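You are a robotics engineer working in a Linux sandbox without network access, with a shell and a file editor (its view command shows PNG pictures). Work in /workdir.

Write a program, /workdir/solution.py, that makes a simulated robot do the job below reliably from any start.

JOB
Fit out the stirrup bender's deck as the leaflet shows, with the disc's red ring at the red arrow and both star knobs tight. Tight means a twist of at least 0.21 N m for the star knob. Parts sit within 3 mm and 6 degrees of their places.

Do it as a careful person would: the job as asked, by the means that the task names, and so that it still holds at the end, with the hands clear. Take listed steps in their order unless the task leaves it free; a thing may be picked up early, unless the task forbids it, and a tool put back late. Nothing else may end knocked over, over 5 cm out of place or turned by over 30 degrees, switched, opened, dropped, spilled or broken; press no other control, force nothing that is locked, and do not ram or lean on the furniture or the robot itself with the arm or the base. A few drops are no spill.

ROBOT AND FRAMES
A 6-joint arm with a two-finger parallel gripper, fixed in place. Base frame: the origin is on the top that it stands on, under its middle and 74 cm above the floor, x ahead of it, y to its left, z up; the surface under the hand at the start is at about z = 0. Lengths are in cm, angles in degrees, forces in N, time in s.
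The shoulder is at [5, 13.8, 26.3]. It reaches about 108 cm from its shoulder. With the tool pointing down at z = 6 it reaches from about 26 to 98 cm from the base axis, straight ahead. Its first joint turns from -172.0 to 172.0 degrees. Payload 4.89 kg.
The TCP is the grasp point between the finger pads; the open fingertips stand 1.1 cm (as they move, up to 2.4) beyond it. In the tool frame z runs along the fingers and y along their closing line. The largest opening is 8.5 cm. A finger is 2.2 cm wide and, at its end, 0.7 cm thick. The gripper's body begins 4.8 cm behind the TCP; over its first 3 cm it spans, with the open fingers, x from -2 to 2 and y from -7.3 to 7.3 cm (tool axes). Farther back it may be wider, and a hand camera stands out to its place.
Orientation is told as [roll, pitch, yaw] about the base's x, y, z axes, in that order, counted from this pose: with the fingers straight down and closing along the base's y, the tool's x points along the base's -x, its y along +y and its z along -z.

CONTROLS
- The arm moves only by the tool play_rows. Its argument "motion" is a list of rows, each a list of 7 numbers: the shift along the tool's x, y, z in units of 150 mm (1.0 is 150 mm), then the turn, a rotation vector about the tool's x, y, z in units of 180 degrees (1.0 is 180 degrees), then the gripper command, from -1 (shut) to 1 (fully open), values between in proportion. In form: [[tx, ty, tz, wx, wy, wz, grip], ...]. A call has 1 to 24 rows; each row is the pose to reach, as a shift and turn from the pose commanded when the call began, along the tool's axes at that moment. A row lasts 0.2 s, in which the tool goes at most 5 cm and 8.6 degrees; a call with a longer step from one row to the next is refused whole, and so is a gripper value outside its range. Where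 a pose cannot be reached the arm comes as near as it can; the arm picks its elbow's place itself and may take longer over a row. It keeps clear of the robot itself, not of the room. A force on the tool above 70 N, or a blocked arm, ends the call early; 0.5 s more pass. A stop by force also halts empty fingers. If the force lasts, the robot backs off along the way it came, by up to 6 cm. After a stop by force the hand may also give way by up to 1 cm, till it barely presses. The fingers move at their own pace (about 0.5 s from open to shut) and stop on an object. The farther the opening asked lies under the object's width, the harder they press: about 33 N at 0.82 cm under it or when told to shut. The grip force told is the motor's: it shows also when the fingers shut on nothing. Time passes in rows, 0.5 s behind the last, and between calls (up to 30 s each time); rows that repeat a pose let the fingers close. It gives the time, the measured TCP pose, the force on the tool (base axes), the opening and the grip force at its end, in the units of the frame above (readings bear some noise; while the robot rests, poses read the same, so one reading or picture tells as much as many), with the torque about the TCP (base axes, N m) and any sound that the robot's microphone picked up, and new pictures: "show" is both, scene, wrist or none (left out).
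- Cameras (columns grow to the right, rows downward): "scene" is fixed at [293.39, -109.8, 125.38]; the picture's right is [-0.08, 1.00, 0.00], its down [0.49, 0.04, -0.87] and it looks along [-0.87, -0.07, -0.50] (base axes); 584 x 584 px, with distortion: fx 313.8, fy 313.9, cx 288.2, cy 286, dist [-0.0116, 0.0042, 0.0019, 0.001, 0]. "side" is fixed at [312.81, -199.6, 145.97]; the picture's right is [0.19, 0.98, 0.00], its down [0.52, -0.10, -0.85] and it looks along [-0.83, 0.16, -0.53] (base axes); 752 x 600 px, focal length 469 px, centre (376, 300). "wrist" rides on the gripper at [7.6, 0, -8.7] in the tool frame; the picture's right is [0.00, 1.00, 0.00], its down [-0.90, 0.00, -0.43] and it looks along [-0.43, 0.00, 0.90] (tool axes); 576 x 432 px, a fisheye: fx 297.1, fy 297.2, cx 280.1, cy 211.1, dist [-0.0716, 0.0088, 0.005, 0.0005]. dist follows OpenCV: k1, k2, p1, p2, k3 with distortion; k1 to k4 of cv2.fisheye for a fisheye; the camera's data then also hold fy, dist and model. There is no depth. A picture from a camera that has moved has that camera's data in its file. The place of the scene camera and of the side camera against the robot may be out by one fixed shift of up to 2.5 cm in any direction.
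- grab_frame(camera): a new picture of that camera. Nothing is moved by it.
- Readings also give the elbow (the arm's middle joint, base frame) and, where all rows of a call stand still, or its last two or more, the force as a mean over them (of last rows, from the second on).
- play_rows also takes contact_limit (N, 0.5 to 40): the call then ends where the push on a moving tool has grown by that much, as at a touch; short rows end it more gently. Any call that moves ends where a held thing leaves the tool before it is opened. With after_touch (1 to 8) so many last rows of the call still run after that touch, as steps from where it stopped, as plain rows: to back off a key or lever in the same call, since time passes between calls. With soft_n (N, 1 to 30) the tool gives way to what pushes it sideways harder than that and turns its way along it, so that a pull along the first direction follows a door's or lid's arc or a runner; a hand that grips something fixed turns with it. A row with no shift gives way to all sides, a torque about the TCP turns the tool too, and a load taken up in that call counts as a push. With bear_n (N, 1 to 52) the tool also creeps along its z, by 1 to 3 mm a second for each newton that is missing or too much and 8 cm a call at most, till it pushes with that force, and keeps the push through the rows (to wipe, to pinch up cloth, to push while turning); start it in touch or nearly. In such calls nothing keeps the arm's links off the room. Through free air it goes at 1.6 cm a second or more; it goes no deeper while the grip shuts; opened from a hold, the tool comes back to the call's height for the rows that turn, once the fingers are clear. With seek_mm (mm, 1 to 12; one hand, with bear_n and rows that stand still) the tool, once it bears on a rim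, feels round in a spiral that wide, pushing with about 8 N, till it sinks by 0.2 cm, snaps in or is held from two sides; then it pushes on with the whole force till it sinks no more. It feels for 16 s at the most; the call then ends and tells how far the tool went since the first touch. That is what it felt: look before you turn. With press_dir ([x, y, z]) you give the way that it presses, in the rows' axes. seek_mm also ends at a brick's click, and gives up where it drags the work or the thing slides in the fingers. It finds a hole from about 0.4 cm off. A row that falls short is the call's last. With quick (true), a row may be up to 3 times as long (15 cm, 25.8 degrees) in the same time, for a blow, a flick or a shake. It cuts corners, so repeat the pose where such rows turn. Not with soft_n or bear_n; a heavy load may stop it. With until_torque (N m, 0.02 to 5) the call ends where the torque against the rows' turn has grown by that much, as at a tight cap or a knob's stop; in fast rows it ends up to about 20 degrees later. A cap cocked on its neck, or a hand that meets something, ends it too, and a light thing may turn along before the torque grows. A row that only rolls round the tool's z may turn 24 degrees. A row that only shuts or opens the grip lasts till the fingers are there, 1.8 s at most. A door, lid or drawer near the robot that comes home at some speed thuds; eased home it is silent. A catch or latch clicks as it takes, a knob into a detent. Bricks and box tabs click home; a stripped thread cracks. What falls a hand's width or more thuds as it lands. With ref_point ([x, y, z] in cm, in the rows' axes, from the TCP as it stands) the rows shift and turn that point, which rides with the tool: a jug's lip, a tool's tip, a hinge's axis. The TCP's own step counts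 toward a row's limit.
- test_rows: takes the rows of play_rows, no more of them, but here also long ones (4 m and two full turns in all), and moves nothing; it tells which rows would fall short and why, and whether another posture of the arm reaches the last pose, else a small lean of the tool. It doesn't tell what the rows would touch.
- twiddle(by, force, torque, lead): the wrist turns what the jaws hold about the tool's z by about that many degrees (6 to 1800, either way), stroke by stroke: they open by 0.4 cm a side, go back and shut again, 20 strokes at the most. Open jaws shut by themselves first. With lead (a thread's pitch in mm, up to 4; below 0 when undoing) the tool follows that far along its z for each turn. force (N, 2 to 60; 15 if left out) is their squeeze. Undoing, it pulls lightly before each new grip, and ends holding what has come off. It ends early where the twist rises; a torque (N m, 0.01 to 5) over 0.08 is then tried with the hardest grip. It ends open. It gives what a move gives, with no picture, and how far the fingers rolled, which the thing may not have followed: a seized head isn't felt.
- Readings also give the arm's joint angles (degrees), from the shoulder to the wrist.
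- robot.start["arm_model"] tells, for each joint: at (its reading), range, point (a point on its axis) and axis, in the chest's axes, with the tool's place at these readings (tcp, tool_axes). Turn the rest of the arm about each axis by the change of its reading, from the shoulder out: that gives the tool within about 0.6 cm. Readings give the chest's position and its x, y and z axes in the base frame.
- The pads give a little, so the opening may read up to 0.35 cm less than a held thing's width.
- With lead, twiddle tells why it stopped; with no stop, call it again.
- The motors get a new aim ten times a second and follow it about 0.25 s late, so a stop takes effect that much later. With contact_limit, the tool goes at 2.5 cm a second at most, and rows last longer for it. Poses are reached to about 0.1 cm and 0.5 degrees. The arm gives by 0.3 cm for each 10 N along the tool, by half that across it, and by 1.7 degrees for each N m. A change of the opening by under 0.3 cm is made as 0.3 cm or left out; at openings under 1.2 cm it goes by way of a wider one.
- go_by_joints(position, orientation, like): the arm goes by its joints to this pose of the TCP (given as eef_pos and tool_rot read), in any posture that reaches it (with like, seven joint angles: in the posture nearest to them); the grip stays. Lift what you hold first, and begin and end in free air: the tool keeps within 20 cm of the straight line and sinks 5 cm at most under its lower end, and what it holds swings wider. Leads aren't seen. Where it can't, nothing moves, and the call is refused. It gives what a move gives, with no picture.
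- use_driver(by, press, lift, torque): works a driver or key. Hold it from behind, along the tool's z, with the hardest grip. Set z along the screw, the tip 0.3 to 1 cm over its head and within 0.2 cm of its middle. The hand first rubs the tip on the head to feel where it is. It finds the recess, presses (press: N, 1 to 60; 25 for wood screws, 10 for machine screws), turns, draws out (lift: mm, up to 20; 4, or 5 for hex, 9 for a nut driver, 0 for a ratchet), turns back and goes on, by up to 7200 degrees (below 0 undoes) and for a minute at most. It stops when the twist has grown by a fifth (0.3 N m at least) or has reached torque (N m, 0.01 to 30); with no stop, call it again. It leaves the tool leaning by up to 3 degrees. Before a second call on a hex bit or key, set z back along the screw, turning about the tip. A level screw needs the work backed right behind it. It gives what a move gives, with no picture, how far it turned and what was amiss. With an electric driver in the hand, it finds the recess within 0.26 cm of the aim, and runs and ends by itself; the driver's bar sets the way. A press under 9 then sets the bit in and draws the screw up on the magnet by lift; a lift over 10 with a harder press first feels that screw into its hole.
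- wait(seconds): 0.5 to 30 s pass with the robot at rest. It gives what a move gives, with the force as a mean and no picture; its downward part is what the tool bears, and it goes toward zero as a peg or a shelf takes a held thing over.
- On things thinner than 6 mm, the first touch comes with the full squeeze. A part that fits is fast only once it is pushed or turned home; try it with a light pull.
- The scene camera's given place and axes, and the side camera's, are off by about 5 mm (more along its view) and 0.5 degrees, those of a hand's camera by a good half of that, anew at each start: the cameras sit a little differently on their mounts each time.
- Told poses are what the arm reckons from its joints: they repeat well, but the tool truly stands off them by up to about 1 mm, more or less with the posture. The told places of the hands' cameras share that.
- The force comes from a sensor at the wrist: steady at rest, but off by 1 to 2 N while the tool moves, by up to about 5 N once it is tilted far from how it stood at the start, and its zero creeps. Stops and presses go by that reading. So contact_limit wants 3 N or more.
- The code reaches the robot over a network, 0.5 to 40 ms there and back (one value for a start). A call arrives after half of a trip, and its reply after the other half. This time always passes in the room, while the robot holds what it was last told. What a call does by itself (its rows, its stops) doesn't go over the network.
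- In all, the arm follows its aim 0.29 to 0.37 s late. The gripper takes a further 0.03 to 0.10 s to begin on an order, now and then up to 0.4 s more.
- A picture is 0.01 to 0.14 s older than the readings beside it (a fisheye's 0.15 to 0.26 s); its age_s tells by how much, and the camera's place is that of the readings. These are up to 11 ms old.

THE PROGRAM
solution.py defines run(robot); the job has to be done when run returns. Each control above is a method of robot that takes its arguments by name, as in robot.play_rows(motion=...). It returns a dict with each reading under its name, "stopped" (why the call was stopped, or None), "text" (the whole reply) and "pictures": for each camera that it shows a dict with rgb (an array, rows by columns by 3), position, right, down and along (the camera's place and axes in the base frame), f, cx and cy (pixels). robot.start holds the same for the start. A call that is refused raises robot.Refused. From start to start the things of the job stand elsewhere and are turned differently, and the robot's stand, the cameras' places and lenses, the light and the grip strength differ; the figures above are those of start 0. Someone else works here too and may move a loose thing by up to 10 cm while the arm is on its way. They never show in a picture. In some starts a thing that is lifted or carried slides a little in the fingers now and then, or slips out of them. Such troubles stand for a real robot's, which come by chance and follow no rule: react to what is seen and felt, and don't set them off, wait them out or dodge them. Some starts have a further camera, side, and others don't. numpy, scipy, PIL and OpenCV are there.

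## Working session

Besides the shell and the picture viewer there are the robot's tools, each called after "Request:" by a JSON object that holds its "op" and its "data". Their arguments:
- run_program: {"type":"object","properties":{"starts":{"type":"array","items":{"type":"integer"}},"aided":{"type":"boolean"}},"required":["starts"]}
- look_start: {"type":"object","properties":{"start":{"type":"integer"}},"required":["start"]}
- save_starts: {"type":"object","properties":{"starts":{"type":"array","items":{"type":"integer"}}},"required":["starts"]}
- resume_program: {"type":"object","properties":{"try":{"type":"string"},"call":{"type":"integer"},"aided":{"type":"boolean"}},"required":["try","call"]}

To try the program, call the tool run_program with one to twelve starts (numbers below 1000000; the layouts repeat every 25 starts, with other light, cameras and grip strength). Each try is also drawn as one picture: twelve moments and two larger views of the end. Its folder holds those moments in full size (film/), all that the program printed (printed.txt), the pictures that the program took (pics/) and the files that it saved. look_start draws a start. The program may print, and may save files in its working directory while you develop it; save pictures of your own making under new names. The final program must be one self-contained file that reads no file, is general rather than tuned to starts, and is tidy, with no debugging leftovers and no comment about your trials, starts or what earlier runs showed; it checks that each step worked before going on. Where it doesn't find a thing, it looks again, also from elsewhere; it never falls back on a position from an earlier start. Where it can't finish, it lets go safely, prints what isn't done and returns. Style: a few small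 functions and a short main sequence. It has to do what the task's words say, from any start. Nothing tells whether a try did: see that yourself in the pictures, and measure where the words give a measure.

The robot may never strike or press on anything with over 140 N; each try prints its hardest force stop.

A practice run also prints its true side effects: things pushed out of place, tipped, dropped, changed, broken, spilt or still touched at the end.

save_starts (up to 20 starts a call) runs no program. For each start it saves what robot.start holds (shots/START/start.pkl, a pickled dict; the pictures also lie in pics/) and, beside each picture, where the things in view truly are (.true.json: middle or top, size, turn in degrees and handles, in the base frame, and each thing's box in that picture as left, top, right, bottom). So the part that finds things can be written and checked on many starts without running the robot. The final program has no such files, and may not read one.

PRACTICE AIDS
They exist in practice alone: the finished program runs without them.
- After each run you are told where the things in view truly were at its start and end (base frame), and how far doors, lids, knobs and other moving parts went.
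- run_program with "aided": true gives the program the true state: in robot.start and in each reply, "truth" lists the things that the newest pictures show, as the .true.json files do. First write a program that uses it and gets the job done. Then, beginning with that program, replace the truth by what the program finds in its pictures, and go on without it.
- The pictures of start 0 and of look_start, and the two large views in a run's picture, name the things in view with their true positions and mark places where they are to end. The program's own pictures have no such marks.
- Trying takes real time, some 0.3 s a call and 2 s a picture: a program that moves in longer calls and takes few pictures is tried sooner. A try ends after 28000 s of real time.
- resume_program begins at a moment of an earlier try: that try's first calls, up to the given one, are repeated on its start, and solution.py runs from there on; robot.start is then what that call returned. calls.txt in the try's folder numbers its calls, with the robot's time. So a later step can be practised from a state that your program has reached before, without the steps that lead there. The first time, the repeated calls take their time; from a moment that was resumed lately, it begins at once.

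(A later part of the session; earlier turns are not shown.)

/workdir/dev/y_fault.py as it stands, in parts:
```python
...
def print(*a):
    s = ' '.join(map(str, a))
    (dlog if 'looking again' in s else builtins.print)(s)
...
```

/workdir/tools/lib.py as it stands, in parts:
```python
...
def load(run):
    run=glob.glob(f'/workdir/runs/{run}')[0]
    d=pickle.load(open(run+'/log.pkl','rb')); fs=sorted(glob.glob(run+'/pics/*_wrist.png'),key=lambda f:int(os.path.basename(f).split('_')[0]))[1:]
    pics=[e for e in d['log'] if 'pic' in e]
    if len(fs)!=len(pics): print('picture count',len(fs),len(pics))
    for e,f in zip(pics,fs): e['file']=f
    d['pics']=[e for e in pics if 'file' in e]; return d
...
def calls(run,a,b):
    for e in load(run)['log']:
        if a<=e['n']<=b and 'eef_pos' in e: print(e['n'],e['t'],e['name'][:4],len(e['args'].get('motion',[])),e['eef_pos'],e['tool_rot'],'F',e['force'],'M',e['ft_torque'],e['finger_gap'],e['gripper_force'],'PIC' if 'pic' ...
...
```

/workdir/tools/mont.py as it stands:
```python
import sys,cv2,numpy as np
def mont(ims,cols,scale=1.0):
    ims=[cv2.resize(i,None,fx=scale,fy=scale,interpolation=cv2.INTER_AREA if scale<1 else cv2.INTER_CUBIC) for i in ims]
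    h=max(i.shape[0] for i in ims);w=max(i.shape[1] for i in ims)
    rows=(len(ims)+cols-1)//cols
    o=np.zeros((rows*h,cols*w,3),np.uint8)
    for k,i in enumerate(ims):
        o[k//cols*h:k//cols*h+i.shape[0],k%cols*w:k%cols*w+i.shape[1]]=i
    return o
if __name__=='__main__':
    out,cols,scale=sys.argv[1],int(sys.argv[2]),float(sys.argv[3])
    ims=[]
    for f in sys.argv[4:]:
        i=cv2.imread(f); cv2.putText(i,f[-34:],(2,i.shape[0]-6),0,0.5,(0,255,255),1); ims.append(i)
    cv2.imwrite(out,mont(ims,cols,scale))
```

Request:
{"op": "run_program", "data": {"starts": [337,338,339,340,341,342,343,344,345,346,347,348], "aided": true}}

```text
start 337: the program ran to its end; ended at 1308 s after 645 calls; force stops 3, the hardest at 108 N; side effects: none; picture: runs/046_start337/film.png
truly, at the start (base frame, cm): bending disc middle [15.0, -29.7, 2.5], turned -16.0 degrees; centre sleeve middle [40.1, -42.4, 1.3], turned 155.0 degrees; angle stop peg middle [42.8, -58.8, 2.2], turned -144.0 degrees; small pin bar middle [42.5, -18.6, 0.8], turned -114.0 degrees; collar pin middle [18.3, -70.1, 2.4], turned -12.0 degrees; pin roller middle [48.0, -60.4, 1.3], turned 38.0 degrees; feed roller middle [40.3, -82.3, 1.8], turned -13.0 degrees; small pin bar middle [27.3, -6.7, 0.8], turned -48.0 degrees; collar pin middle [23.7, -76.0, 2.4], turned -130.0 degrees; pin roller middle [27.6, -68.1, 1.3], turned -156.0 degrees; feed roller middle [45.1, -83.4, 1.8], turned -13.0 degrees; star knob middle [13.2, -86.5, 1.1], turned 136.0 degrees; star knob middle [26.0, -96.3, 1.1], turned -3.0 degrees
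truly, at the end (base frame, cm): bending disc middle [27.6, -54.0, 5.9], turned -90.0 degrees; centre sleeve middle [27.5, -54.0, 6.1], turned 141.0 degrees; angle stop peg middle [33.9, -54.0, 3.7], turned -85.0 degrees; small pin bar middle [27.6, -61.6, 3.8], turned -90.0 degrees; collar pin middle [24.2, -46.4, 5.9], turned -12.0 degrees; pin roller middle [24.2, -46.4, 6.1], turned 8.0 degrees; feed roller middle [27.6, -67.7, 3.6], turned 90.0 degrees; small pin bar middle [27.5, -46.4, 3.8], turned -90.0 degrees; collar pin middle [24.3, -54.0, 5.9], turned -33.0 degrees; pin roller middle [24.4, -54.0, 6.1], turned -141.0 degrees; feed roller middle [27.6, -40.3, 3.6], turned -90.0 degrees; star knob middle [33.7, -61.6, 5.7], turned 132.0 degrees; star knob middle [33.7, -46.4, 5.7], turned 8.0 degrees; pin holder middle [30.5, -81.0, 0.8], turned -90.0 degrees; roller rest middle [42.9, -82.9, 1.0], turned -103.0 degrees
pin bar: stopped in row 1: the force on the tool passed its limit at 95 N (the readings are from after the stop); the commanded pose is now the measured one; looking again
feed roller: stopped in row 3: the held thing left the tool; the commanded pose is now the measured one; looking again
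The deck is fitted out and both knobs are tight.
1113s 645 calls
VERDICT ok 0.19

start 338: the program ran to its end; ended at 1487 s after 723 calls; force stops 0; side effects: none; picture: runs/046_start338/film.png
truly, at the start (base frame, cm): thrust washer middle [52.3, 12.4, 1.4], turned -73.0 degrees; bending disc middle [33.2, -0.6, 2.5], turned 51.0 degrees; centre sleeve middle [61.7, 3.2, 1.3], turned 124.0 degrees; angle stop peg middle [73.9, -8.2, 2.2], turned -28.0 degrees; small pin bar middle [31.4, 16.6, 0.8], turned -37.0 degrees; collar pin middle [48.9, -26.7, 2.4], turned -74.0 degrees; pin roller middle [58.9, -53.7, 1.3], turned 178.0 degrees; feed roller middle [75.3, -21.9, 1.8], turned 44.0 degrees; small pin bar middle [12.3, 23.2, 0.8], turned 74.0 degrees; collar pin middle [65.1, -0.7, 2.4], turned -161.0 degrees; pin roller middle [81.1, -31.6, 1.3], turned 39.0 degrees; feed roller middle [78.8, -18.4, 1.8], turned 44.0 degrees; star knob middle [78.9, -46.6, 1.1], turned 54.0 degrees; washer rest middle [52.3, 12.4, 0.6], turned -73.0 degrees; bending deck leaflet middle [73.2, 13.6, 13.3], turned -44.0 degrees
truly, at the end (base frame, cm): bending disc middle [50.6, -11.7, 5.9], turned -45.0 degrees; centre sleeve middle [50.6, -11.7, 6.1], turned 108.0 degrees; angle stop peg middle [55.1, -7.2, 3.7], turned -131.0 degrees; small pin bar middle [56.0, -17.0, 3.8], turned -45.0 degrees; collar pin middle [42.9, -8.6, 5.9], turned -57.0 degrees; pin roller middle [48.2, -14.0, 6.1], turned -93.0 degrees; feed roller middle [60.3, -21.4, 3.6], turned 135.0 degrees; small pin bar middle [45.2, -6.3, 3.8], turned 135.0 degrees; collar pin middle [48.2, -14.0, 5.9], turned 174.0 degrees; pin roller middle [42.9, -8.6, 6.1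], turned 25.0 degrees; feed roller middle [40.9, -2.0, 3.6], turned 135.0 degrees; star knob middle [60.3, -12.7, 5.7], turned -37.0 degrees; star knob middle [49.6, -1.9, 5.7], turned 69.0 degrees; pin holder middle [71.8, -28.6, 0.8], turned -45.0 degrees; roller rest middle [77.0, -20.2, 1.0], turned -46.0 degrees; washer rest middle [52.3, 12.3, 0.6], turned -73.0 degrees
stop peg: stopped in row 8: the held thing left the tool; the commanded pose is now the measured one; looking again
The deck is fitted out and both knobs are tight.
1224s 723 calls
VERDICT ok 0.13

start 339: the program ran to its end; ended at 1142 s after 525 calls; force stops 0; side effects: none; picture: runs/046_start339/film.png
truly, at the start (base frame, cm): thrust washer middle [36.4, -13.8, 1.4], turned -82.0 degrees; bending disc middle [23.3, -20.5, 2.5], turned 16.0 degrees; centre sleeve middle [47.4, -6.2, 1.3], turned 113.0 degrees; angle stop peg middle [84.0, -57.5, 2.2], turned 23.0 degrees; small pin bar middle [29.9, -5.7, 0.8], turned -34.0 degrees; collar pin middle [69.9, -31.3, 2.4], turned -175.0 degrees; feed roller middle [78.0, -37.7, 1.8], turned 59.0 degrees; small pin bar middle [28.5, 20.0, 0.8], turned 50.0 degrees; collar pin middle [71.0, -50.8, 2.4], turned -112.0 degrees; pin roller middle [76.6, -24.2, 1.3], turned 110.0 degrees; feed roller middle [80.6, -33.4, 1.8], turned 59.0 degrees; star knob middle [85.5, -43.5, 1.1], turned 157.0 degrees; star knob middle [91.9, -38.1, 1.1], turned -123.0 degrees
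truly, at the end (base frame, cm): bending disc middle [50.5, -25.8, 5.9], turned -45.0 degrees; centre sleeve middle [50.5, -25.8, 6.1], turned 97.0 degrees; angle stop peg middle [55.1, -21.3, 3.7], turned 97.0 degrees; small pin bar middle [56.0, -31.1, 3.8], turned 135.0 degrees; collar pin middle [42.9, -22.8, 5.9], turned 170.0 degrees; pin roller middle [42.8, -22.8, 6.1], turned 7.0 degrees; feed roller middle [40.8, -16.2, 3.6], turned -45.0 degrees; small pin bar middle [45.2, -20.4, 3.8], turned -45.0 degrees; collar pin middle [48.2, -28.2, 5.9], turned 160.0 degrees; pin roller middle [48.2, -28.2, 6.1], turned 19.0 degrees; feed roller middle [60.2, -35.5, 3.6], turned -45.0 degrees; star knob middle [60.3, -26.8, 5.7], turned 136.0 degrees; star knob middle [49.6, -16.1, 5.7], turned -130.0 degrees; pin holder middle [71.8, -42.8, 0.8], turned -45.0 degrees; washer rest middle [36.4, -13.8, 0.6], turned -82.0 degrees; roller rest middle [79.2, -35.6, 1.0], turned -31.0 degrees
pin bar: the pin bar lies otherwise than it seemed; looking again
The deck is fitted out and both knobs are tight.
932s 525 calls
VERDICT ok 0.15

start 340: the program ran to its end; ended at 1440 s after 686 calls; force stops 0; side effects: none; picture: runs/046_start340/film.png
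truly, at the start (base frame, cm): thrust washer middle [19.3, 37.8, 1.4], turned 20.0 degrees; bending disc middle [23.6, 21.6, 2.5], turned 54.0 degrees; centre sleeve middle [33.9, 41.1, 1.3], turned 40.0 degrees; angle stop peg middle [61.2, 11.6, 2.2], turned 154.0 degrees; small pin bar middle [10.1, 47.6, 0.8], turned 161.0 degrees; collar pin middle [55.8, 46.8, 2.4], turned 122.0 degrees; pin roller middle [53.8, 11.7, 1.3], turned -72.0 degrees; feed roller middle [70.2, 41.1, 1.8], turned 83.0 degrees; small pin bar middle [26.5, 39.0, 0.8], turned 1.0 degrees; pin roller middle [49.2, 44.8, 1.3], turned 137.0 degrees; feed roller middle [70.8, 46.1, 1.8], turned 83.0 degrees; star knob middle [68.8, 8.2, 1.1], turned 171.0 degrees; star knob middle [84.7, 10.7, 1.1], turned 121.0 degrees; pin holder middle [71.0, 30.5, 0.8], turned 0.0 degrees
truly, at the end (base frame, cm): thrust washer middle [44.0, 27.5, 3.2], turned -70.0 degrees; bending disc middle [44.0, 27.5, 5.9], turned 0.0 degrees; centre sleeve middle [44.0, 27.5, 6.1], turned 124.0 degrees; angle stop peg middle [44.0, 33.9, 3.7], turned -131.0 degrees; small pin bar middle [36.3, 27.5, 3.8], turned -180.0 degrees; collar pin middle [36.4, 24.2, 5.9], turned 108.0 degrees; pin roller middle [44.0, 24.2, 6.1], turned 2.0 degrees; feed roller middle [57.7, 27.6, 3.6], turned -180.0 degrees; small pin bar middle [51.6, 27.5, 3.8], turned 0.0 degrees; collar pin middle [44.0, 24.2, 5.9], turned -10.0 degrees; pin roller middle [36.4, 24.2, 6.1], turned 151.0 degrees; feed roller middle [30.3, 27.5, 3.6], turned 180.0 degrees; star knob middle [51.6, 33.7, 5.7], turned -158.0 degrees; star knob middle [36.4, 33.7, 5.7], turned 141.0 degrees; pin holder middle [71.0, 30.5, 0.8], turned 0.0 degrees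; roller rest middle [70.5, 43.5, 1.0], turned -7.0 degrees
feed roller: stopped in row 4: the held thing left the tool; the commanded pose is now the measured one; looking again
centre sleeve: stopped in row 7: the held thing left the tool; the commanded pose is now the measured one; looking again
centre sleeve: the fingers met something on the way to the centre sleeve; looking again
centre sleeve: the fingers met something on the way to the centre sleeve; looking again
The deck is fitted out and both knobs are tight.
1183s 686 calls
VERDICT ok 0.21

start 341: the program ran to its end; ended at 1048 s after 445 calls; force stops 0; side effects: none; picture: runs/046_start341/film.png
truly, at the start (base frame, cm): thrust washer middle [26.3, 28.4, 1.4], turned -35.0 degrees; bending disc middle [38.1, 12.2, 2.5], turned 54.0 degrees; centre sleeve middle [5.9, 39.0, 1.3], turned 53.0 degrees; small pin bar middle [15.5, 27.6, 0.8], turned -36.0 degrees; collar pin middle [45.6, 40.7, 2.4], turned -80.0 degrees; feed roller middle [79.1, 39.5, 1.8], turned 98.0 degrees; small pin bar middle [24.4, 53.0, 0.8], turned 60.0 degrees; feed roller middle [78.5, 44.5, 1.8], turned 98.0 degrees; star knob middle [87.3, 13.2, 1.1], turned 89.0 degrees; washer rest middle [26.3, 28.4, 0.6], turned -35.0 degrees; bending deck leaflet middle [57.5, 62.6, 13.3], turned 0.0 degrees
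truly, at the end (base frame, cm): bending disc middle [54.0, 27.5, 5.9], turned 0.0 degrees; centre sleeve middle [54.0, 27.5, 6.1], turned -1.0 degrees; angle stop peg middle [54.1, 33.9, 3.7], turned -22.0 degrees; small pin bar middle [61.6, 27.5, 3.8], turned 0.0 degrees; collar pin middle [46.4, 24.2, 5.9], turned -95.0 degrees; pin roller middle [46.4, 24.2, 6.1], turned 16.0 degrees; feed roller middle [40.3, 27.5, 3.6], turned 180.0 degrees; small pin bar middle [46.4, 27.5, 3.8], turned 180.0 degrees; collar pin middle [54.0, 24.2, 5.9], turned 132.0 degrees; pin roller middle [54.0, 24.2, 6.1], turned -7.0 degrees; feed roller middle [67.7, 27.5, 3.6], turned 180.0 degrees; star knob middle [61.6, 33.7, 5.7], turned 47.0 degrees; star knob middle [46.4, 33.7, 5.7], turned 110.0 degrees; pin holder middle [81.0, 30.5, 0.8], turned 0.0 degrees; roller rest middle [78.8, 42.0, 1.0], turned 8.0 degrees; washer rest middle [26.3, 28.4, 0.6], turned -35.0 degrees
The deck is fitted out and both knobs are tight.
848s 445 calls
VERDICT ok 0.12

start 342: the program ran to its end; ended at 1113 s after 482 calls; force stops 1, the hardest at 70 N; side effects: none; picture: runs/046_start342/film.png
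truly, at the start (base frame, cm): bending disc middle [34.1, 1.2, 2.5], turned -158.0 degrees; angle stop peg middle [72.4, 11.0, 2.2], turned 152.0 degrees; small pin bar middle [3.8, 14.5, 0.8], turned -99.0 degrees; collar pin middle [74.1, 34.5, 2.4], turned -48.0 degrees; pin roller middle [66.8, 5.2, 1.3], turned 110.0 degrees; feed roller middle [60.7, 34.3, 1.8], turned 74.0 degrees; small pin bar middle [2.9, 41.9, 0.8], turned 102.0 degrees; collar pin middle [40.9, 12.5, 2.4], turned 80.0 degrees; pin roller middle [61.3, 17.7, 1.3], turned -14.0 degrees; feed roller middle [62.1, 39.1, 1.8], turned 74.0 degrees; star knob middle [86.8, 23.6, 1.1], turned 137.0 degrees; pin holder middle [66.0, 25.5, 0.8], turned 0.0 degrees
truly, at the end (base frame, cm): bending disc middle [39.0, 22.5, 5.9], turned 0.0 degrees; centre sleeve middle [39.1, 22.5, 6.1], turned -128.0 degrees; angle stop peg middle [39.0, 28.9, 3.7], turned -134.0 degrees; small pin bar middle [31.4, 22.5, 3.8], turned -180.0 degrees; collar pin middle [31.4, 19.2, 5.9], turned -47.0 degrees; pin roller middle [39.0, 19.1, 6.1], turned -160.0 degrees; feed roller middle [52.7, 22.6, 3.6], turned -180.0 degrees; small pin bar middle [46.6, 22.5, 3.8], turned -180.0 degrees; collar pin middle [39.0, 19.2, 5.9], turned -100.0 degrees; pin roller middle [31.4, 19.2, 6.1], turned 31.0 degrees; feed roller middle [25.3, 22.5, 3.6], turned 180.0 degrees; star knob middle [46.6, 28.7, 5.7], turned 130.0 degrees; star knob middle [31.4, 28.7, 5.7], turned 147.0 degrees; pin holder middle [66.0, 25.5, 0.8], turned 0.0 degrees; roller rest middle [61.4, 36.6, 1.0], turned -16.0 degrees; bending deck leaflet middle [39.2, 54.0, 13.3], turned 1.0 degrees
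The deck is fitted out and both knobs are tight.
915s 482 calls
VERDICT ok 0.12

start 343: the program ran to its end; ended at 1066 s after 483 calls; force stops 0; side effects: none; picture: runs/046_start343/film.png
truly, at the start (base frame, cm): thrust washer middle [33.0, 11.8, 1.4], turned -50.0 degrees; bending disc middle [26.3, -15.8, 2.5], turned -116.0 degrees; centre sleeve middle [44.7, 11.8, 1.3], turned 116.0 degrees; angle stop peg middle [51.7, -24.9, 2.2], turned -173.0 degrees; small pin bar middle [10.9, 20.6, 0.8], turned -13.0 degrees; collar pin middle [61.9, -1.6, 2.4], turned 159.0 degrees; pin roller middle [38.0, -17.7, 1.3], turned 23.0 degrees; feed roller middle [67.9, -12.3, 1.8], turned 41.0 degrees; small pin bar middle [27.1, 42.5, 0.8], turned 97.0 degrees; collar pin middle [50.9, -28.8, 2.4], turned -142.0 degrees; pin roller middle [59.1, -6.8, 1.3], turned 31.0 degrees; feed roller middle [71.6, -9.0, 1.8], turned 41.0 degrees; star knob middle [82.8, -15.4, 1.1], turned -45.0 degrees; star knob middle [64.3, -35.0, 1.1], turned 57.0 degrees; pin holder middle [64.7, -21.6, 0.8], turned -45.0 degrees; roller rest middle [69.7, -10.7, 1.0], turned -49.0 degrees
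truly, at the end (base frame, cm): bending disc middle [43.5, -4.6, 5.9], turned -45.0 degrees; centre sleeve middle [43.5, -4.6, 6.1], turned 72.0 degrees; angle stop peg middle [48.1, -0.1, 3.7], turned -99.0 degrees; small pin bar middle [38.1, 0.8, 3.8], turned -45.0 degrees; collar pin middle [41.1, -7.0, 5.9], turned -141.0 degrees; pin roller middle [41.1, -7.0, 6.1], turned 158.0 degrees; feed roller middle [53.2, -14.2, 3.6], turned 135.0 degrees; small pin bar middle [48.9, -10.0, 3.8], turned 135.0 degrees; collar pin middle [35.8, -1.6, 5.9], turned -126.0 degrees; pin roller middle [35.8, -1.5, 6.1], turned 0.0 degrees; feed roller middle [33.8, 5.0, 3.6], turned 135.0 degrees; star knob middle [42.5, 5.2, 5.7], turned -55.0 degrees; star knob middle [53.2, -5.6, 5.7], turned 59.0 degrees; pin holder middle [64.7, -21.6, 0.8], turned -45.0 degrees; roller rest middle [69.7, -10.6, 1.0], turned -49.0 degrees; washer rest middle [33.0, 11.8, 0.6], turned -50.0 degrees
star knob: the star knob is no longer where it was; looking again
The deck is fitted out and both knobs are tight.
895s 483 calls
VERDICT ok 0.14

start 344: the program ran to its end; ended at 1024 s after 449 calls; force stops 0; side effects: none; picture: runs/046_start344/film.png
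truly, at the start (base frame, cm): thrust washer middle [23.9, 42.0, 1.4], turned -23.0 degrees; bending disc middle [19.5, 17.4, 2.5], turned 79.0 degrees; centre sleeve middle [29.8, 18.1, 1.3], turned 96.0 degrees; small pin bar middle [-4.5, 44.6, 0.8], turned -128.0 degrees; collar pin middle [49.1, 40.9, 2.4], turned 21.0 degrees; pin roller middle [53.8, 8.0, 1.3], turned 107.0 degrees; feed roller middle [60.1, 38.7, 1.8], turned 112.0 degrees; small pin bar middle [10.5, 32.8, 0.8], turned -121.0 degrees; collar pin middle [35.0, 48.1, 2.4], turned -87.0 degrees; pin roller middle [41.8, 13.3, 1.3], turned 108.0 degrees; feed roller middle [58.2, 43.3, 1.8], turned 112.0 degrees; washer rest middle [23.9, 42.0, 0.6], turned -23.0 degrees; bending deck leaflet middle [47.0, 61.1, 13.3], turned 0.0 degrees; roller rest middle [59.2, 40.9, 1.0], turned 22.0 degrees
truly, at the end (base frame, cm): bending disc middle [44.0, 27.5, 5.9], turned 0.0 degrees; centre sleeve middle [44.0, 27.5, 6.1], turned 50.0 degrees; angle stop peg middle [44.0, 33.9, 3.7], turned -54.0 degrees; small pin bar middle [36.4, 27.5, 3.8], turned 180.0 degrees; collar pin middle [36.4, 24.2, 5.9], turned 7.0 degrees; pin roller middle [44.1, 24.2, 6.1], turned -179.0 degrees; feed roller middle [30.3, 27.5, 3.6], turned -180.0 degrees; small pin bar middle [51.6, 27.5, 3.8], turned 0.0 degrees; collar pin middle [44.0, 24.2, 5.9], turned -42.0 degrees; pin roller middle [36.4, 24.2, 6.1], turned 152.0 degrees; feed roller middle [57.7, 27.5, 3.6], turned -180.0 degrees; star knob middle [51.6, 33.7, 5.7], turned -97.0 degrees; star knob middle [36.4, 33.7, 5.7], turned -160.0 degrees; pin holder middle [71.0, 30.5, 0.8], turned 0.0 degrees; roller rest middle [59.2, 40.9, 1.0], turned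 22.0 degrees; washer rest middle [23.9, 42.0, 0.6], turned -23.0 degrees
The deck is fitted out and both knobs are tight.
843s 449 calls
VERDICT ok 0.11

start 345: the program ran to its end; ended at 1158 s after 528 calls; force stops 0; side effects: none; picture: runs/046_start345/film.png
truly, at the start (base frame, cm): bending disc middle [8.6, 18.3, 2.5], turned 58.0 degrees; centre sleeve middle [47.2, 39.6, 1.3], turned -148.0 degrees; angle stop peg middle [67.9, 21.7, 2.2], turned -17.0 degrees; small pin bar middle [12.3, 45.3, 0.8], turned -65.0 degrees; collar pin middle [34.8, 9.8, 2.4], turned 84.0 degrees; pin roller middle [42.6, 10.4, 1.3], turned 46.0 degrees; feed roller middle [60.2, 40.9, 1.8], turned 107.0 degrees; small pin bar middle [-15.2, 42.4, 0.8], turned 114.0 degrees; collar pin middle [50.9, 25.9, 2.4], turned 37.0 degrees; pin roller middle [49.2, 46.1, 1.3], turned 25.0 degrees; feed roller middle [58.7, 45.6, 1.8], turned 107.0 degrees; star knob middle [51.5, 19.1, 1.1], turned 128.0 degrees; pin holder middle [61.0, 30.5, 0.8], turned 0.0 degrees
truly, at the end (base frame, cm): bending disc middle [34.0, 27.5, 5.9], turned 0.0 degrees; centre sleeve middle [34.0, 27.5, 6.1], turned -148.0 degrees; angle stop peg middle [34.0, 33.9, 3.7], turned 56.0 degrees; small pin bar middle [41.6, 27.5, 3.8], turned 0.0 degrees; collar pin middle [26.4, 24.2, 5.9], turned 128.0 degrees; pin roller middle [34.0, 24.2, 6.1], turned 120.0 degrees; feed roller middle [47.7, 27.5, 3.6], turned 180.0 degrees; small pin bar middle [26.4, 27.5, 3.8], turned -180.0 degrees; collar pin middle [34.0, 24.2, 5.9], turned 108.0 degrees; pin roller middle [26.4, 24.2, 6.1], turned 40.0 degrees; feed roller middle [20.3, 27.5, 3.6], turned -180.0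 degrees; star knob middle [41.6, 33.7, 5.7], turned 152.0 degrees; star knob middle [26.4, 33.7, 5.7], turned -19.0 degrees; pin holder middle [61.0, 30.5, 0.8], turned 0.0 degrees; roller rest middle [59.5, 43.2, 1.0], turned 17.0 degrees; washer rest middle [10.6, 34.1, 0.6], turned 3.0 degrees
The deck is fitted out and both knobs are tight.
947s 528 calls
VERDICT ok 0.12

start 346: the program ran to its end; ended at 1111 s after 514 calls; force stops 0; side effects: none; picture: runs/046_start346/film.png
truly, at the start (base frame, cm): thrust washer middle [25.5, 22.8, 1.4], turned 23.0 degrees; bending disc middle [36.3, 5.6, 2.5], turned 59.0 degrees; centre sleeve middle [16.6, 50.5, 1.3], turned -110.0 degrees; small pin bar middle [15.3, 29.8, 0.8], turned 3.0 degrees; collar pin middle [42.3, 47.2, 2.4], turned 123.0 degrees; pin roller middle [86.8, 27.5, 1.3], turned -29.0 degrees; feed roller middle [57.4, 39.8, 1.8], turned 62.0 degrees; small pin bar middle [1.3, 24.7, 0.8], turned 15.0 degrees; collar pin middle [69.6, 36.1, 2.4], turned 102.0 degrees; pin roller middle [47.4, 15.8, 1.3], turned -125.0 degrees; feed roller middle [59.8, 44.2, 1.8], turned 62.0 degrees; star knob middle [72.4, 19.9, 1.1], turned 134.0 degrees; star knob middle [85.1, 35.6, 1.1], turned -101.0 degrees; bending deck leaflet middle [45.5, 60.8, 13.3], turned 3.0 degrees; washer rest middle [25.5, 22.8, 0.6], turned 23.0 degrees; roller rest middle [58.5, 42.0, 1.0], turned -28.0 degrees
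truly, at the end (base frame, cm): thrust washer middle [44.0, 27.5, 3.2], turned 84.0 degrees; bending disc middle [44.0, 27.5, 5.9], turned 0.0 degrees; centre sleeve middle [44.0, 27.5, 6.1], turned -152.0 degrees; angle stop peg middle [44.1, 33.9, 3.7], turned 68.0 degrees; small pin bar middle [51.6, 27.5, 3.8], turned 0.0 degrees; collar pin middle [44.0, 24.1, 5.9], turned 168.0 degrees; pin roller middle [44.0, 24.1, 6.1], turned 45.0 degrees; feed roller middle [57.7, 27.5, 3.6], turned 180.0 degrees; small pin bar middle [36.4, 27.5, 3.8], turned 0.0 degrees; collar pin middle [36.4, 24.2, 5.9], turned 102.0 degrees; pin roller middle [36.5, 24.2, 6.1], turned -154.0 degrees; feed roller middle [30.3, 27.6, 3.6], turned 180.0 degrees; star knob middle [51.6, 33.7, 5.7], turned 150.0 degrees; star knob middle [36.4, 33.7, 5.7], turned -105.0 degrees; pin holder middle [71.0, 30.5, 0.8], turned 0.0 degrees; roller rest middle [58.5, 42.0, 1.0], turned -28.0 degrees
pin roller: the pin roller is no longer where it was; looking again
The deck is fitted out and both knobs are tight.
903s 514 calls
VERDICT ok 0.15

start 347: the program ran to its end; ended at 1395 s after 687 calls; force stops 0; side effects: none; picture: runs/046_start347/film.png
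truly, at the start (base frame, cm): thrust washer middle [38.1, -17.5, 1.4], turned -101.0 degrees; bending disc middle [23.3, -19.9, 2.5], turned -90.0 degrees; centre sleeve middle [41.5, -27.3, 1.3], turned -154.0 degrees; angle stop peg middle [36.7, -75.9, 2.2], turned 145.0 degrees; small pin bar middle [19.4, -8.9, 0.8], turned -117.0 degrees; collar pin middle [41.1, -46.6, 0.7], turned 92.0 degrees; pin roller middle [34.8, -92.9, 1.3], turned -162.0 degrees; feed roller middle [41.2, -68.0, 1.8], turned 5.0 degrees; small pin bar middle [35.8, -0.4, 0.8], turned 9.0 degrees; collar pin middle [33.1, -60.6, 2.4], turned -48.0 degrees; pin roller middle [18.0, -62.6, 1.3], turned 125.0 degrees; feed roller middle [46.2, -67.5, 1.8], turned 5.0 degrees; star knob middle [15.3, -79.0, 1.1], turned 163.0 degrees; star knob middle [25.4, -81.2, 1.1], turned -4.0 degrees; bending deck leaflet middle [60.8, -42.9, 13.3], turned -91.0 degrees; washer rest middle [38.1, -17.5, 0.6], turned -101.0 degrees
truly, at the end (base frame, cm): bending disc middle [27.5, -44.0, 5.9], turned -90.0 degrees; centre sleeve middle [27.5, -44.0, 6.1], turned -178.0 degrees; angle stop peg middle [33.9, -44.0, 3.7], turned -155.0 degrees; small pin bar middle [27.5, -36.4, 3.8], turned -90.0 degrees; collar pin middle [24.2, -36.5, 5.9], turned 65.0 degrees; pin roller middle [24.2, -44.0, 6.1], turned -87.0 degrees; feed roller middle [27.4, -57.7, 3.6], turned 90.0 degrees; small pin bar middle [27.4, -51.6, 3.8], turned 90.0 degrees; collar pin middle [24.2, -44.0, 5.9], turned 16.0 degrees; pin roller middle [24.2, -36.5, 6.1], turned 125.0 degrees; feed roller middle [27.5, -30.3, 3.6], turned 90.0 degrees; star knob middle [33.7, -51.6, 5.7], turned 162.0 degrees; star knob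 middle [33.7, -36.4, 5.7], turned -15.0 degrees; pin holder middle [30.5, -71.0, 0.8], turned -90.0 degrees; roller rest middle [43.6, -67.7, 1.0], turned -85.0 degrees
feed roller: stopped in row 18: the held thing left the tool; the commanded pose is now the measured one; looking again
The deck is fitted out and both knobs are tight.
1231s 687 calls
VERDICT ok 0.14

start 348: the program ran to its end; ended at 995 s after 445 calls; force stops 0; side effects: none; picture: runs/046_start348/film.png
truly, at the start (base frame, cm): thrust washer middle [39.9, 2.8, 1.4], turned -44.0 degrees; bending disc middle [40.7, -30.8, 2.5], turned -132.0 degrees; centre sleeve middle [66.2, -9.4, 1.3], turned 20.0 degrees; angle stop peg middle [69.2, -50.1, 2.2], turned -169.0 degrees; small pin bar middle [40.0, 23.6, 0.8], turned 73.0 degrees; pin roller middle [49.3, -33.2, 1.3], turned -169.0 degrees; feed roller middle [83.2, -29.3, 1.8], turned 24.0 degrees; small pin bar middle [58.3, 2.6, 0.8], turned -129.0 degrees; pin roller middle [59.0, -46.1, 1.3], turned 99.0 degrees; feed roller middle [87.8, -27.3, 1.8], turned 24.0 degrees; star knob middle [78.6, -49.3, 1.1], turned 165.0 degrees; star knob middle [75.1, -58.1, 1.1], turned 116.0 degrees
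truly, at the end (base frame, cm): bending disc middle [57.6, -18.7, 5.9], turned -45.0 degrees; centre sleeve middle [57.7, -18.7, 6.1], turned 4.0 degrees; angle stop peg middle [62.2, -14.2, 3.7], turned -94.0 degrees; small pin bar middle [52.3, -13.3, 3.8], turned 135.0 degrees; collar pin middle [55.3, -21.1, 5.9], turned -168.0 degrees; pin roller middle [50.0, -15.7, 6.1], turned -168.0 degrees; feed roller middle [67.4, -28.4, 3.6], turned 135.0 degrees; small pin bar middle [63.0, -24.1, 3.8], turned -45.0 degrees; collar pin middle [50.0, -15.7, 5.9], turned 151.0 degrees; pin roller middle [55.3, -21.1, 6.1], turned 174.0 degrees; feed roller middle [48.0, -9.0, 3.6], turned 135.0 degrees; star knob middle [67.4, -19.7, 5.7], turned 172.0 degrees; star knob middle [56.6, -9.0, 5.7], turned 110.0 degrees; pin holder middle [78.8, -35.7, 0.8], turned -45.0 degrees; roller rest middle [85.5, -28.3, 1.0], turned -66.0 degrees; bending deck leaflet middle [80.0, 3.9, 13.3], turned -45.0 degrees
The deck is fitted out and both knobs are tight.
837s 445 calls
VERDICT ok 0.15
```

```bash
cd /workdir; python3 - <<'E' 2>&1 | cut -c1-250
exec(open('/workdir/tools/lib.py').read())
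for r in ('046_start337','046_start342'):
    d=load(r)
    ns=[e['n'] for e in d['log'] if 'passed its limit' in (e.get('stopped') or '')]
    print(r,ns)
    calls(r,ns[0]-5,ns[0]+4)
E
grep -n -B6 -A3 "95 N" runs/046_start337/dev.txt | cut -c1-200 | head -30
```

```text
046_start337 [158, 159, 160]
153 245.7 play 9 [30.3, -3.75, 6.59] [0.0, 19.9, 42.4] F [-0.4, 0.4, 0.2] M [-0.05, -0.07, 0.03] 3.33 0.1  
154 246.5 play 1 [30.29, -3.74, 6.6] [0.0, 19.9, 42.4] F [-0.4, 0.4, 0.2] M [-0.05, -0.08, 0.04] 3.33 0.0 PIC 
155 249.6 play 12 [29.71, -4.32, 2.59] [0.0, 19.9, 41.9] F [-0.3, 0.3, 0.4] M [-0.06, -0.07, 0.01] 3.33 0.0  
156 250.8 play 2 [29.71, -4.32, 2.59] [0.0, 19.9, 41.8] F [0.2, 0.5, 0.8] M [-0.07, -0.01, 0.01] 2.39 0.0  
157 252.4 play 2 [29.79, -4.29, 2.69] [0.0, 19.6, 41.9] F [0.1, 0.5, 0.6] M [0.03, -0.21, 0.05] 2.21 17.1  
158 253.3 play 2 [29.86, -4.29, 2.75] [-0.3, 19.8, 41.8] F [2.2, -0.9, 0.4] M [0.11, -0.18, 0.04] 2.21 28.6  ['stops so far: 1, the hardest at 108 N', 'stopped in row 2: the force on the tool passed its limit at 108 N (the readings are from a']
159 253.8 play 4 [29.91, -4.28, 2.8] [-0.3, 19.6, 41.8] F [3.7, -1.0, 0.0] M [0.1, -0.01, 0.01] 2.21 29.0  ['stops so far: 2, the hardest at 108 N', 'stopped in row 1: the force on the tool passed its limit at 95 N (the readings are from af']
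160 254.4 play 20 [29.91, -4.29, 2.84] [-0.3, 19.5, 41.8] F [3.2, -0.8, 0.1] M [0.09, -0.08, 0.03] 2.21 28.6  ['stops so far: 3, the hardest at 108 N', 'stopped in row 1: the force on the tool passed its limit at 100 N (the readings are from a']
161 259.6 play 3 [29.9, -4.23, 2.68] [0.0, 18.4, 41.9] F [-0.5, 0.7, 0.5] M [0.03, -0.25, 0.04] 2.21 28.7  ['stops so far: 3, the hardest at 108 N', 'stopped in row 1: the force on the tool changed by as much as was asked; the commanded pos']
162 260.8 play 2 [29.93, -4.25, 2.63] [0.2, 18.8, 42.0] F [-0.2, 0.2, 0.1] M [-0.04, -0.04, 0.02] 3.28 0.1  ['stops so far: 3, the hardest at 108 N']
046_start342 [127]
122 192.8 play 1 [-0.14, 23.74, 10.17] [5.1, 14.0, 119.0] F [0.8, 0.5, -1.0] M [-0.11, 0.12, 0.0] 8.51 0.0 PIC 
124 200.5 play 8 [4.82, 20.53, 11.6] [-0.2, 39.9, 81.0] F [0.2, 1.7, -3.0] M [-0.44, 0.08, 0.02] 8.51 0.0  
125 201.9 play 2 [4.82, 20.52, 11.6] [-0.2, 40.0, 81.0] F [0.3, 1.3, -3.1] M [-0.4, 0.08, 0.01] 1.52 0.1  
126 206.0 play 17 [3.95, 15.07, 5.07] [-0.2, 40.0, 81.0] F [0.6, 2.0, -2.2] M [-0.44, 0.1, 0.01] 1.52 0.0  
127 209.0 play 10 [3.91, 15.16, 3.75] [-0.2, 40.0, 81.0] F [0.6, 0.7, -2.9] M [-0.34, 0.08, -0.01] 1.52 0.0  ['stops so far: 1, the hardest at 70 N', 'stopped in row 10: the force on the tool passed its limit at 70 N (the readings are from a']
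128 209.8 play 1 [3.93, 15.2, 3.68] [-0.1, 40.0, 81.0] F [-0.2, 2.1, 1.6] M [-0.43, 0.12, 0.01] 1.52 0.9  ['stops so far: 1, the hardest at 70 N']
129 214.5 play 20 [5.44, 24.53, 3.7] [-0.2, 40.3, 81.0] F [-0.1, -2.9, 6.1] M [-0.37, 0.06, -0.01] 1.56 0.3  ['stops so far: 1, the hardest at 70 N']
130 216.2 play 5 [5.87, 26.94, 3.68] [-0.2, 40.2, 81.1] F [0.2, -1.1, 2.8] M [-0.51, 0.02, 0.06] 1.52 0.0  ['stops so far: 1, the hardest at 70 N']
131 217.2 play 2 [5.87, 27.06, 5.0] [-0.2, 39.9, 81.0] F [-0.2, 1.5, -3.1] M [-0.43, 0.0, 0.07] 1.52 0.0  ['stops so far: 1, the hardest at 70 N']
34-[137] check_hold -> bending disc@[0.06 0.03 7.27]t0 true-est [-0.03 0.03 0.08] tilt 0 1s
35-[140] lower 0.90 -> bending disc@[ 0.05 -0. 4.75]t0 7s
36-[141] insert 0.90 -> bending disc@[0.08 0. 3.96]t0 34s
37-[145] is_seated bending disc@[0. 0. 3.97]t0 -> True share 0.74 off 0.04 views 1 0s
38-[149] locate pin bar@[-47.23 -0.12 0.79]t0 -> pin bar@[-47.24 -0.11 0.78]t0 true-est [-0.01 0.03 0.01] tilt 0 3s
39-[149] plan_move pin bar@[-47.24 -0.11 0.78]t0 -> grasp(l20 w2.2 c129) 0s
40:[159] pick_up pin bar@[-47.24 -0.11 0.78]t0 grasp(l20 w2.2 c129) RAISED stopped in row 1: the force on the tool passed its limit at 95 N (the readings are from after the stop); the commanded pose i
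41-[164] free_hand -> 8s
42-[174] is_seated bending disc@[0. 0. 3.97]t0 -> True share 0.76 off 0.03 views 3 0s
43-[189] find pin bar True -> pin bar@[-47.53 -0.01 0.78]t0 true-est [-0.01 0.04 0.01] tilt 0 14s
```

```bash
cd /workdir && cat dev/f_arm.py; sed -n 1,95p dev/k_grasp.py; grep -n -A22 "^def hand_blocks" dev/c_body.py; grep -n -A5 "^def tip" dev/c_body.py
```

```text
# ---------------------------------------------------------------- moving

class Trouble(Exception):
    """A step did not go as planned."""


def joints_of(reply):
    return np.delete(reply["joint angles"], 2)


class Arm:
    """Moves the tool through poses and keeps the latest readings."""

    def __init__(self, robot):
        self.robot, self.reply, self.opening = robot, robot.start, WIDE
        self.aim = self.pose  # the pose last commanded, from which rows count

    @property
    def pose(self):
        roll, pitch, yaw = self.reply["tool_rot"]
        return shift(*self.reply["eef_pos"]) @ turn(z=yaw) @ turn(y=pitch) @ turn(x=roll) @ DOWN

    @property
    def joints(self):
        return joints_of(self.reply)

    @property
    def gap(self):
        return self.reply["finger_gap"]

    def rows(self, path):
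        changes = inv(self.aim) @ np.array(path)
        return [np.r_[c[:3, 3] / 15, rotvec(c) / 180, 2 * self.opening / WIDE - 1].tolist() for c in changes]

    def can_follow(self, path):
        """Asks the robot whether it reaches all poses of a path."""
        path = [path[k] for k in np.unique(np.linspace(0, len(path) - 1, 24).astype(int))]
        rows = np.array(self.rows(path))
        for before, row in zip(rows, rows[1:]):
            if norm(row[3:6] - before[3:6]) > 1:
                row[3:6] *= 1 - 2 / norm(row[3:6])
        return "fall short" not in self.robot.test_rows(motion=rows.tolist())["text"]

    def play(self, path, **options):
        """Goes along the poses; tells whether it got to their end."""
        for first in range(0, len(path), 20):
            stretch = path[first:first + 20]
            travelled = norm(stretch[-1][:3, 3] - self.aim[:3, 3])
            self.reply = self.robot.play_rows(motion=self.rows(stretch), **options)
            if self.reply["stopped"] or "out of reach" in self.reply["text"] or "bear_n" in options:
                self.aim = self.pose
                return False
            error = inv(stretch[-1]) @ self.pose
            self.aim = stretch[-1] @ nudge(0.25 * (travelled > 4) * np.r_[error[:3, 3], rotvec(error)])
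        return True

    def follow(self, path, **options):
        if not self.play(path, **options):
            raise Trouble(self.reply["stopped"] or "a pose was out of reach")

    def go(self, goal, step=2.0, **options):
        self.follow(line(self.aim, goal, step), **options)

    def open_to(self, opening):
        if self.opening != min(opening, WIDE):
            self.opening = min(opening, WIDE)
            self.play([self.aim] * 2)

    def twiddle(self, **options):
        self.reply = self.robot.twiddle(**options)
        self.aim, self.opening = self.pose, self.gap

    def snapshot(self):
        self.play([self.aim], show="wrist")
        return self.reply


def joint_path(start, end):
    """Joint angles from start to end, eased in and out, in steps that one row can take."""
    count = 2
    while True:
        ease = (1 - np.cos(np.linspace(0, np.pi, count + 1))) / 4 + np.linspace(0, 0.5, count + 1)
        path = start + np.outer(ease, end - start)
        tools = np.array([links_at(joints)[2] for joints in path])
        excess = max(max(norm(step[:3, 3]) / 4, norm(rotvec(step)) / 8) for step in inv(tools[:-1]) @ tools[1:])
        if excess <= 1:
            return path[1:]
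        count = int(count * excess) + 1


def joint_paths(start, end, detours):
    """The direct path between two postures, then ever wider detours by way of the raised posture."""
    yield joint_path(start, end)
    chance = np.random.default_rng(0)
    for width in range(detours):
        share, rise = chance.uniform(0, 0.5), min(1, chance.uniform(0.05, 0.15 + width / 10))
        vias = start + np.outer((share, 1 - share), end - start)
        vias += (RAISED - vias) * (0, rise, rise, rise, rise, 0) + chance.normal(0, width / 6, 6)
        yield np.vstack([joint_path(*leg) for leg in zip((start, *vias), (*vias, end))])


# ---------------------------------------------------------------- choosing a grasp

SLACK = 1.1  # the fingers open this much wider than a part
LIFT = 8.0


@dataclass
class Grasp:
    pick: np.ndarray  # the tool's pose
    held: Thing  # the part in the tool frame, once the fingers are shut
    width: float
    cost: float


def alike(thing):
    """All poses in which a part fills the same space."""
    kind, flips = thing.kind, [np.eye(4)]
    if kind in (WASHER, BAR, FEED_ROLLER, SLEEVE, PIN_ROLLER):
        flips.append(kind.solids[0].pose @ turn(x=180) @ inv(kind.solids[0].pose))
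    every = kind.repeat if kind.repeat > 90 else 15
    return [thing.pose @ flip @ turn(z=angle) for flip in flips for angle in range(0, 360, every)]


def holds_of(kind):
    """The ways to hold a part, by its sides or by its ends.

    Each is a point on its axis, the fingertips' pose against that point, the width between them, how far
    they must reach past the point, and a cost.
    """
    tilts = [turn(y=tilt) @ DOWN for tilt in (*range(-170, 181, 10), -135, -45, 45, 135)]
    offsets = np.outer((0, -1.5, 1.5, -3, 3), (0, kind is BAR, kind is FEED_ROLLER))
    spins = (90, 270) if kind is BAR else range(0, 360, 15)
    for offset, spin, tilt in product(np.unique(offsets, axis=0), spins, tilts):
        yield offset + (0, 0, kind.grip), turn(z=spin) @ tilt, kind.width, 0.22, 14 * offset @ offset
    for spin in spins if kind is KNOB else []:  # by its boss, when it lies on its face
        yield (0, 0, -0.15), turn(z=spin), 1.7, 0.9, 60
    for spin in spins if kind is DISC else []:  # by its rim, when it lies on its post
        yield (0, 0, 0.575), turn(z=spin) @ turn(x=90) @ shift(z=-2.7 - kind.depth), 1.15, -3.5, 150
    length, radius = Thing(kind, np.eye(4)).points[:, 2].max(), min(solid.half[0] for solid in kind.solids)
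    for end, tilt, aside in product((90, -90), tilts, (0, -0.7, 0.7)):
        tips, cost = turn(x=end) @ tilt @ shift(aside), 40 + 10 * abs(aside)
        if kind is FEED_ROLLER:  # by its shoulders, short of the axle
            yield (0, 0, 0), tips @ shift(z=-0.45 - kind.depth), 8.2, -0.5, cost
        elif kind not in (WASHER, DISC):
            yield (0, 0, length / 2), tips, length, 0.5 - radius, cost


def grasps_of(thing, most_lean):
    """The grasps that get a fair bite of a part and keep the fingers over the bench or the level it lies on."""
    kind, foot = thing.kind, thing.points[:, 2].min()
    levels, margin = (foot, 0) if foot > 0.5 else (foot,), 0.16 if kind is BAR else 0.06
    core = np.outer(kind.depth * np.linspace(-0.8, 0.8, 9), (0, 0, 1))
    for (point, hold, width, bite, cost), depth, level in product(holds_of(kind), (1, 0.6, 0.3, -0.2, -0.6), levels):
        tips = thing.pose @ shift(*point) @ hold @ shift(z=depth * kind.depth)
        if tips[2, 2] < -np.cos(np.radians(most_lean)):
            rise = max(0.0, level + margin - tips[2, 3] + abs(tips[2, :2]) @ (1.1, width / 2 + 1.25))
            x, _, z = apply(inv(shift(z=rise) @ tips) @ thing.pose, core + point).T
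            if min(np.minimum(1.1 - abs(x), -z).max(), depth + 0.5) > bite:
                pick = shift(z=rise) @ tips @ shift(z=-tip_reach(width))
                cost += 50 * (1 - depth) + 10 * rise + 150 * (lean(pick) > 55)
                yield Grasp(pick, Thing(kind, inv(pick) @ thing.pose), width, cost)


def way_out(tool, rise=LIFT):
    """From a grasp: a short way straight up, unless the fingers reach in under something, then back along them."""
    lifted = shift(z=1.5) @ tool if lean(tool) < 62 and abs(tool[2, 1]) < 0.6 else tool @ shift(z=-1.5)
    return [lifted, lifted @ shift(z=-(rise - 1.5) / max(0.4, -tool[2, 2]))]


def strain(path, width, solids):
    """How much a way is disliked: for leaning, for tight room and for a twisted wrist."""
    hand, room = np.vstack(hand_blocks(width + SLACK) + hand_blocks(width)[:2]), 1.0
    for tool in path:
        room = min(room, room_at(tool, hand, solids))
        if room < 0.02 or apply(tool, hand)[:, 2].min() < 0:
            return np.inf
    return lean(path[0]) + 25 * (1 - room) ** 4 + abs(joints_for(path[0])[5]) / 30


def plan_move(thing, goals, solids, most_lean):
    """The best grasp that takes a thing to one of the goal poses, and that goal; None if there is none."""
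    best, lowest, known, goals = None, np.inf, {}, np.array(goals)
    for grasp in sorted(grasps_of(thing, min(72, most_lean + 30)), key=lambda grasp: grasp.cost + lean(grasp.pick)):
        places = goals @ inv(grasp.held.pose)
        places = places[places[:, 2, 2] < -np.cos(np.radians(most_lean))]
        if not len(places) or grasp.cost + lean(grasp.pick) + min(map(lean, places)) >= lowest:
            continue
        lifted, out = way_out(grasp.pick)
        cost = grasp.cost + strain([grasp.pick, lifted, *line(lifted, out, 3)], grasp.width, solids)
        for place in places:
            if cost + lean(place) < lowest:
                key = (place.round(2) + 0).tobytes()
                if key not in known:
                    known[key] = strain([shift(z=rise) @ place for rise in (0.2, 2, LIFT)], grasp.width, solids)
                if cost + known[key] < lowest:
47:def hand_blocks(gap):
48-    """The fingers and the gripper's body as convex clouds of points in the tool frame."""
49-    y, z = gap / 2, tip_reach(gap)
50-    sections = [((1.1, y, y + 0.7, z), (1.1, y, y + 0.8, z - 1.8)),
51-                ((1.1, y, y + 1.3, z - 1.8), (1.1, y, y + 1.5, z - 3.7)),
52-                ((1.4, y, y + 2.2, z - 3.7), (2.0, y / 2, 5.9 + y / 3, -6.3)),
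53-                ((2.0, 0, 3.0, -5.8), (3.8, 0, 6.0, -8.0))]
54-    return [np.array([(x, side * across, along) for half, inner, outer, along in np.linspace(*ends, 4)
55-                      for x in np.linspace(-half, half, 4) for across in np.linspace(inner, outer, 3)])
56-            for ends in sections for side in SIDES]
57-
58-
59-def arm_solids(joints):
60-    """Shoulder, upper arm and forearm."""
61-    upper, fore, _ = links_at(joints)
62-    return [rod(14, -21, 7).at(upper @ turn(x=90)), rod(12, -7, UPPER_ARM + 6, 0, 13.8).at(upper),
63-            rod(10, -6, FOREARM - 8).at(fore)]
64-
65-
66-def room_with(joints, points, solids):
67-    """The least distance of the arm, and of points that ride on the tool, from the solids."""
68-    upper, fore, tool = links_at(joints)
69-    upper_arm = apply(upper, np.linspace((0, 13.8, 0), (0, 13.8, UPPER_ARM), 9))
42:def tip_reach(gap):
43-    """How far the fingertips stand beyond the TCP at an opening."""
44-    return np.sqrt(5.715 ** 2 - (gap / 2 - 0.62) ** 2) - 3.3
45-
46-
47-def hand_blocks(gap):
```

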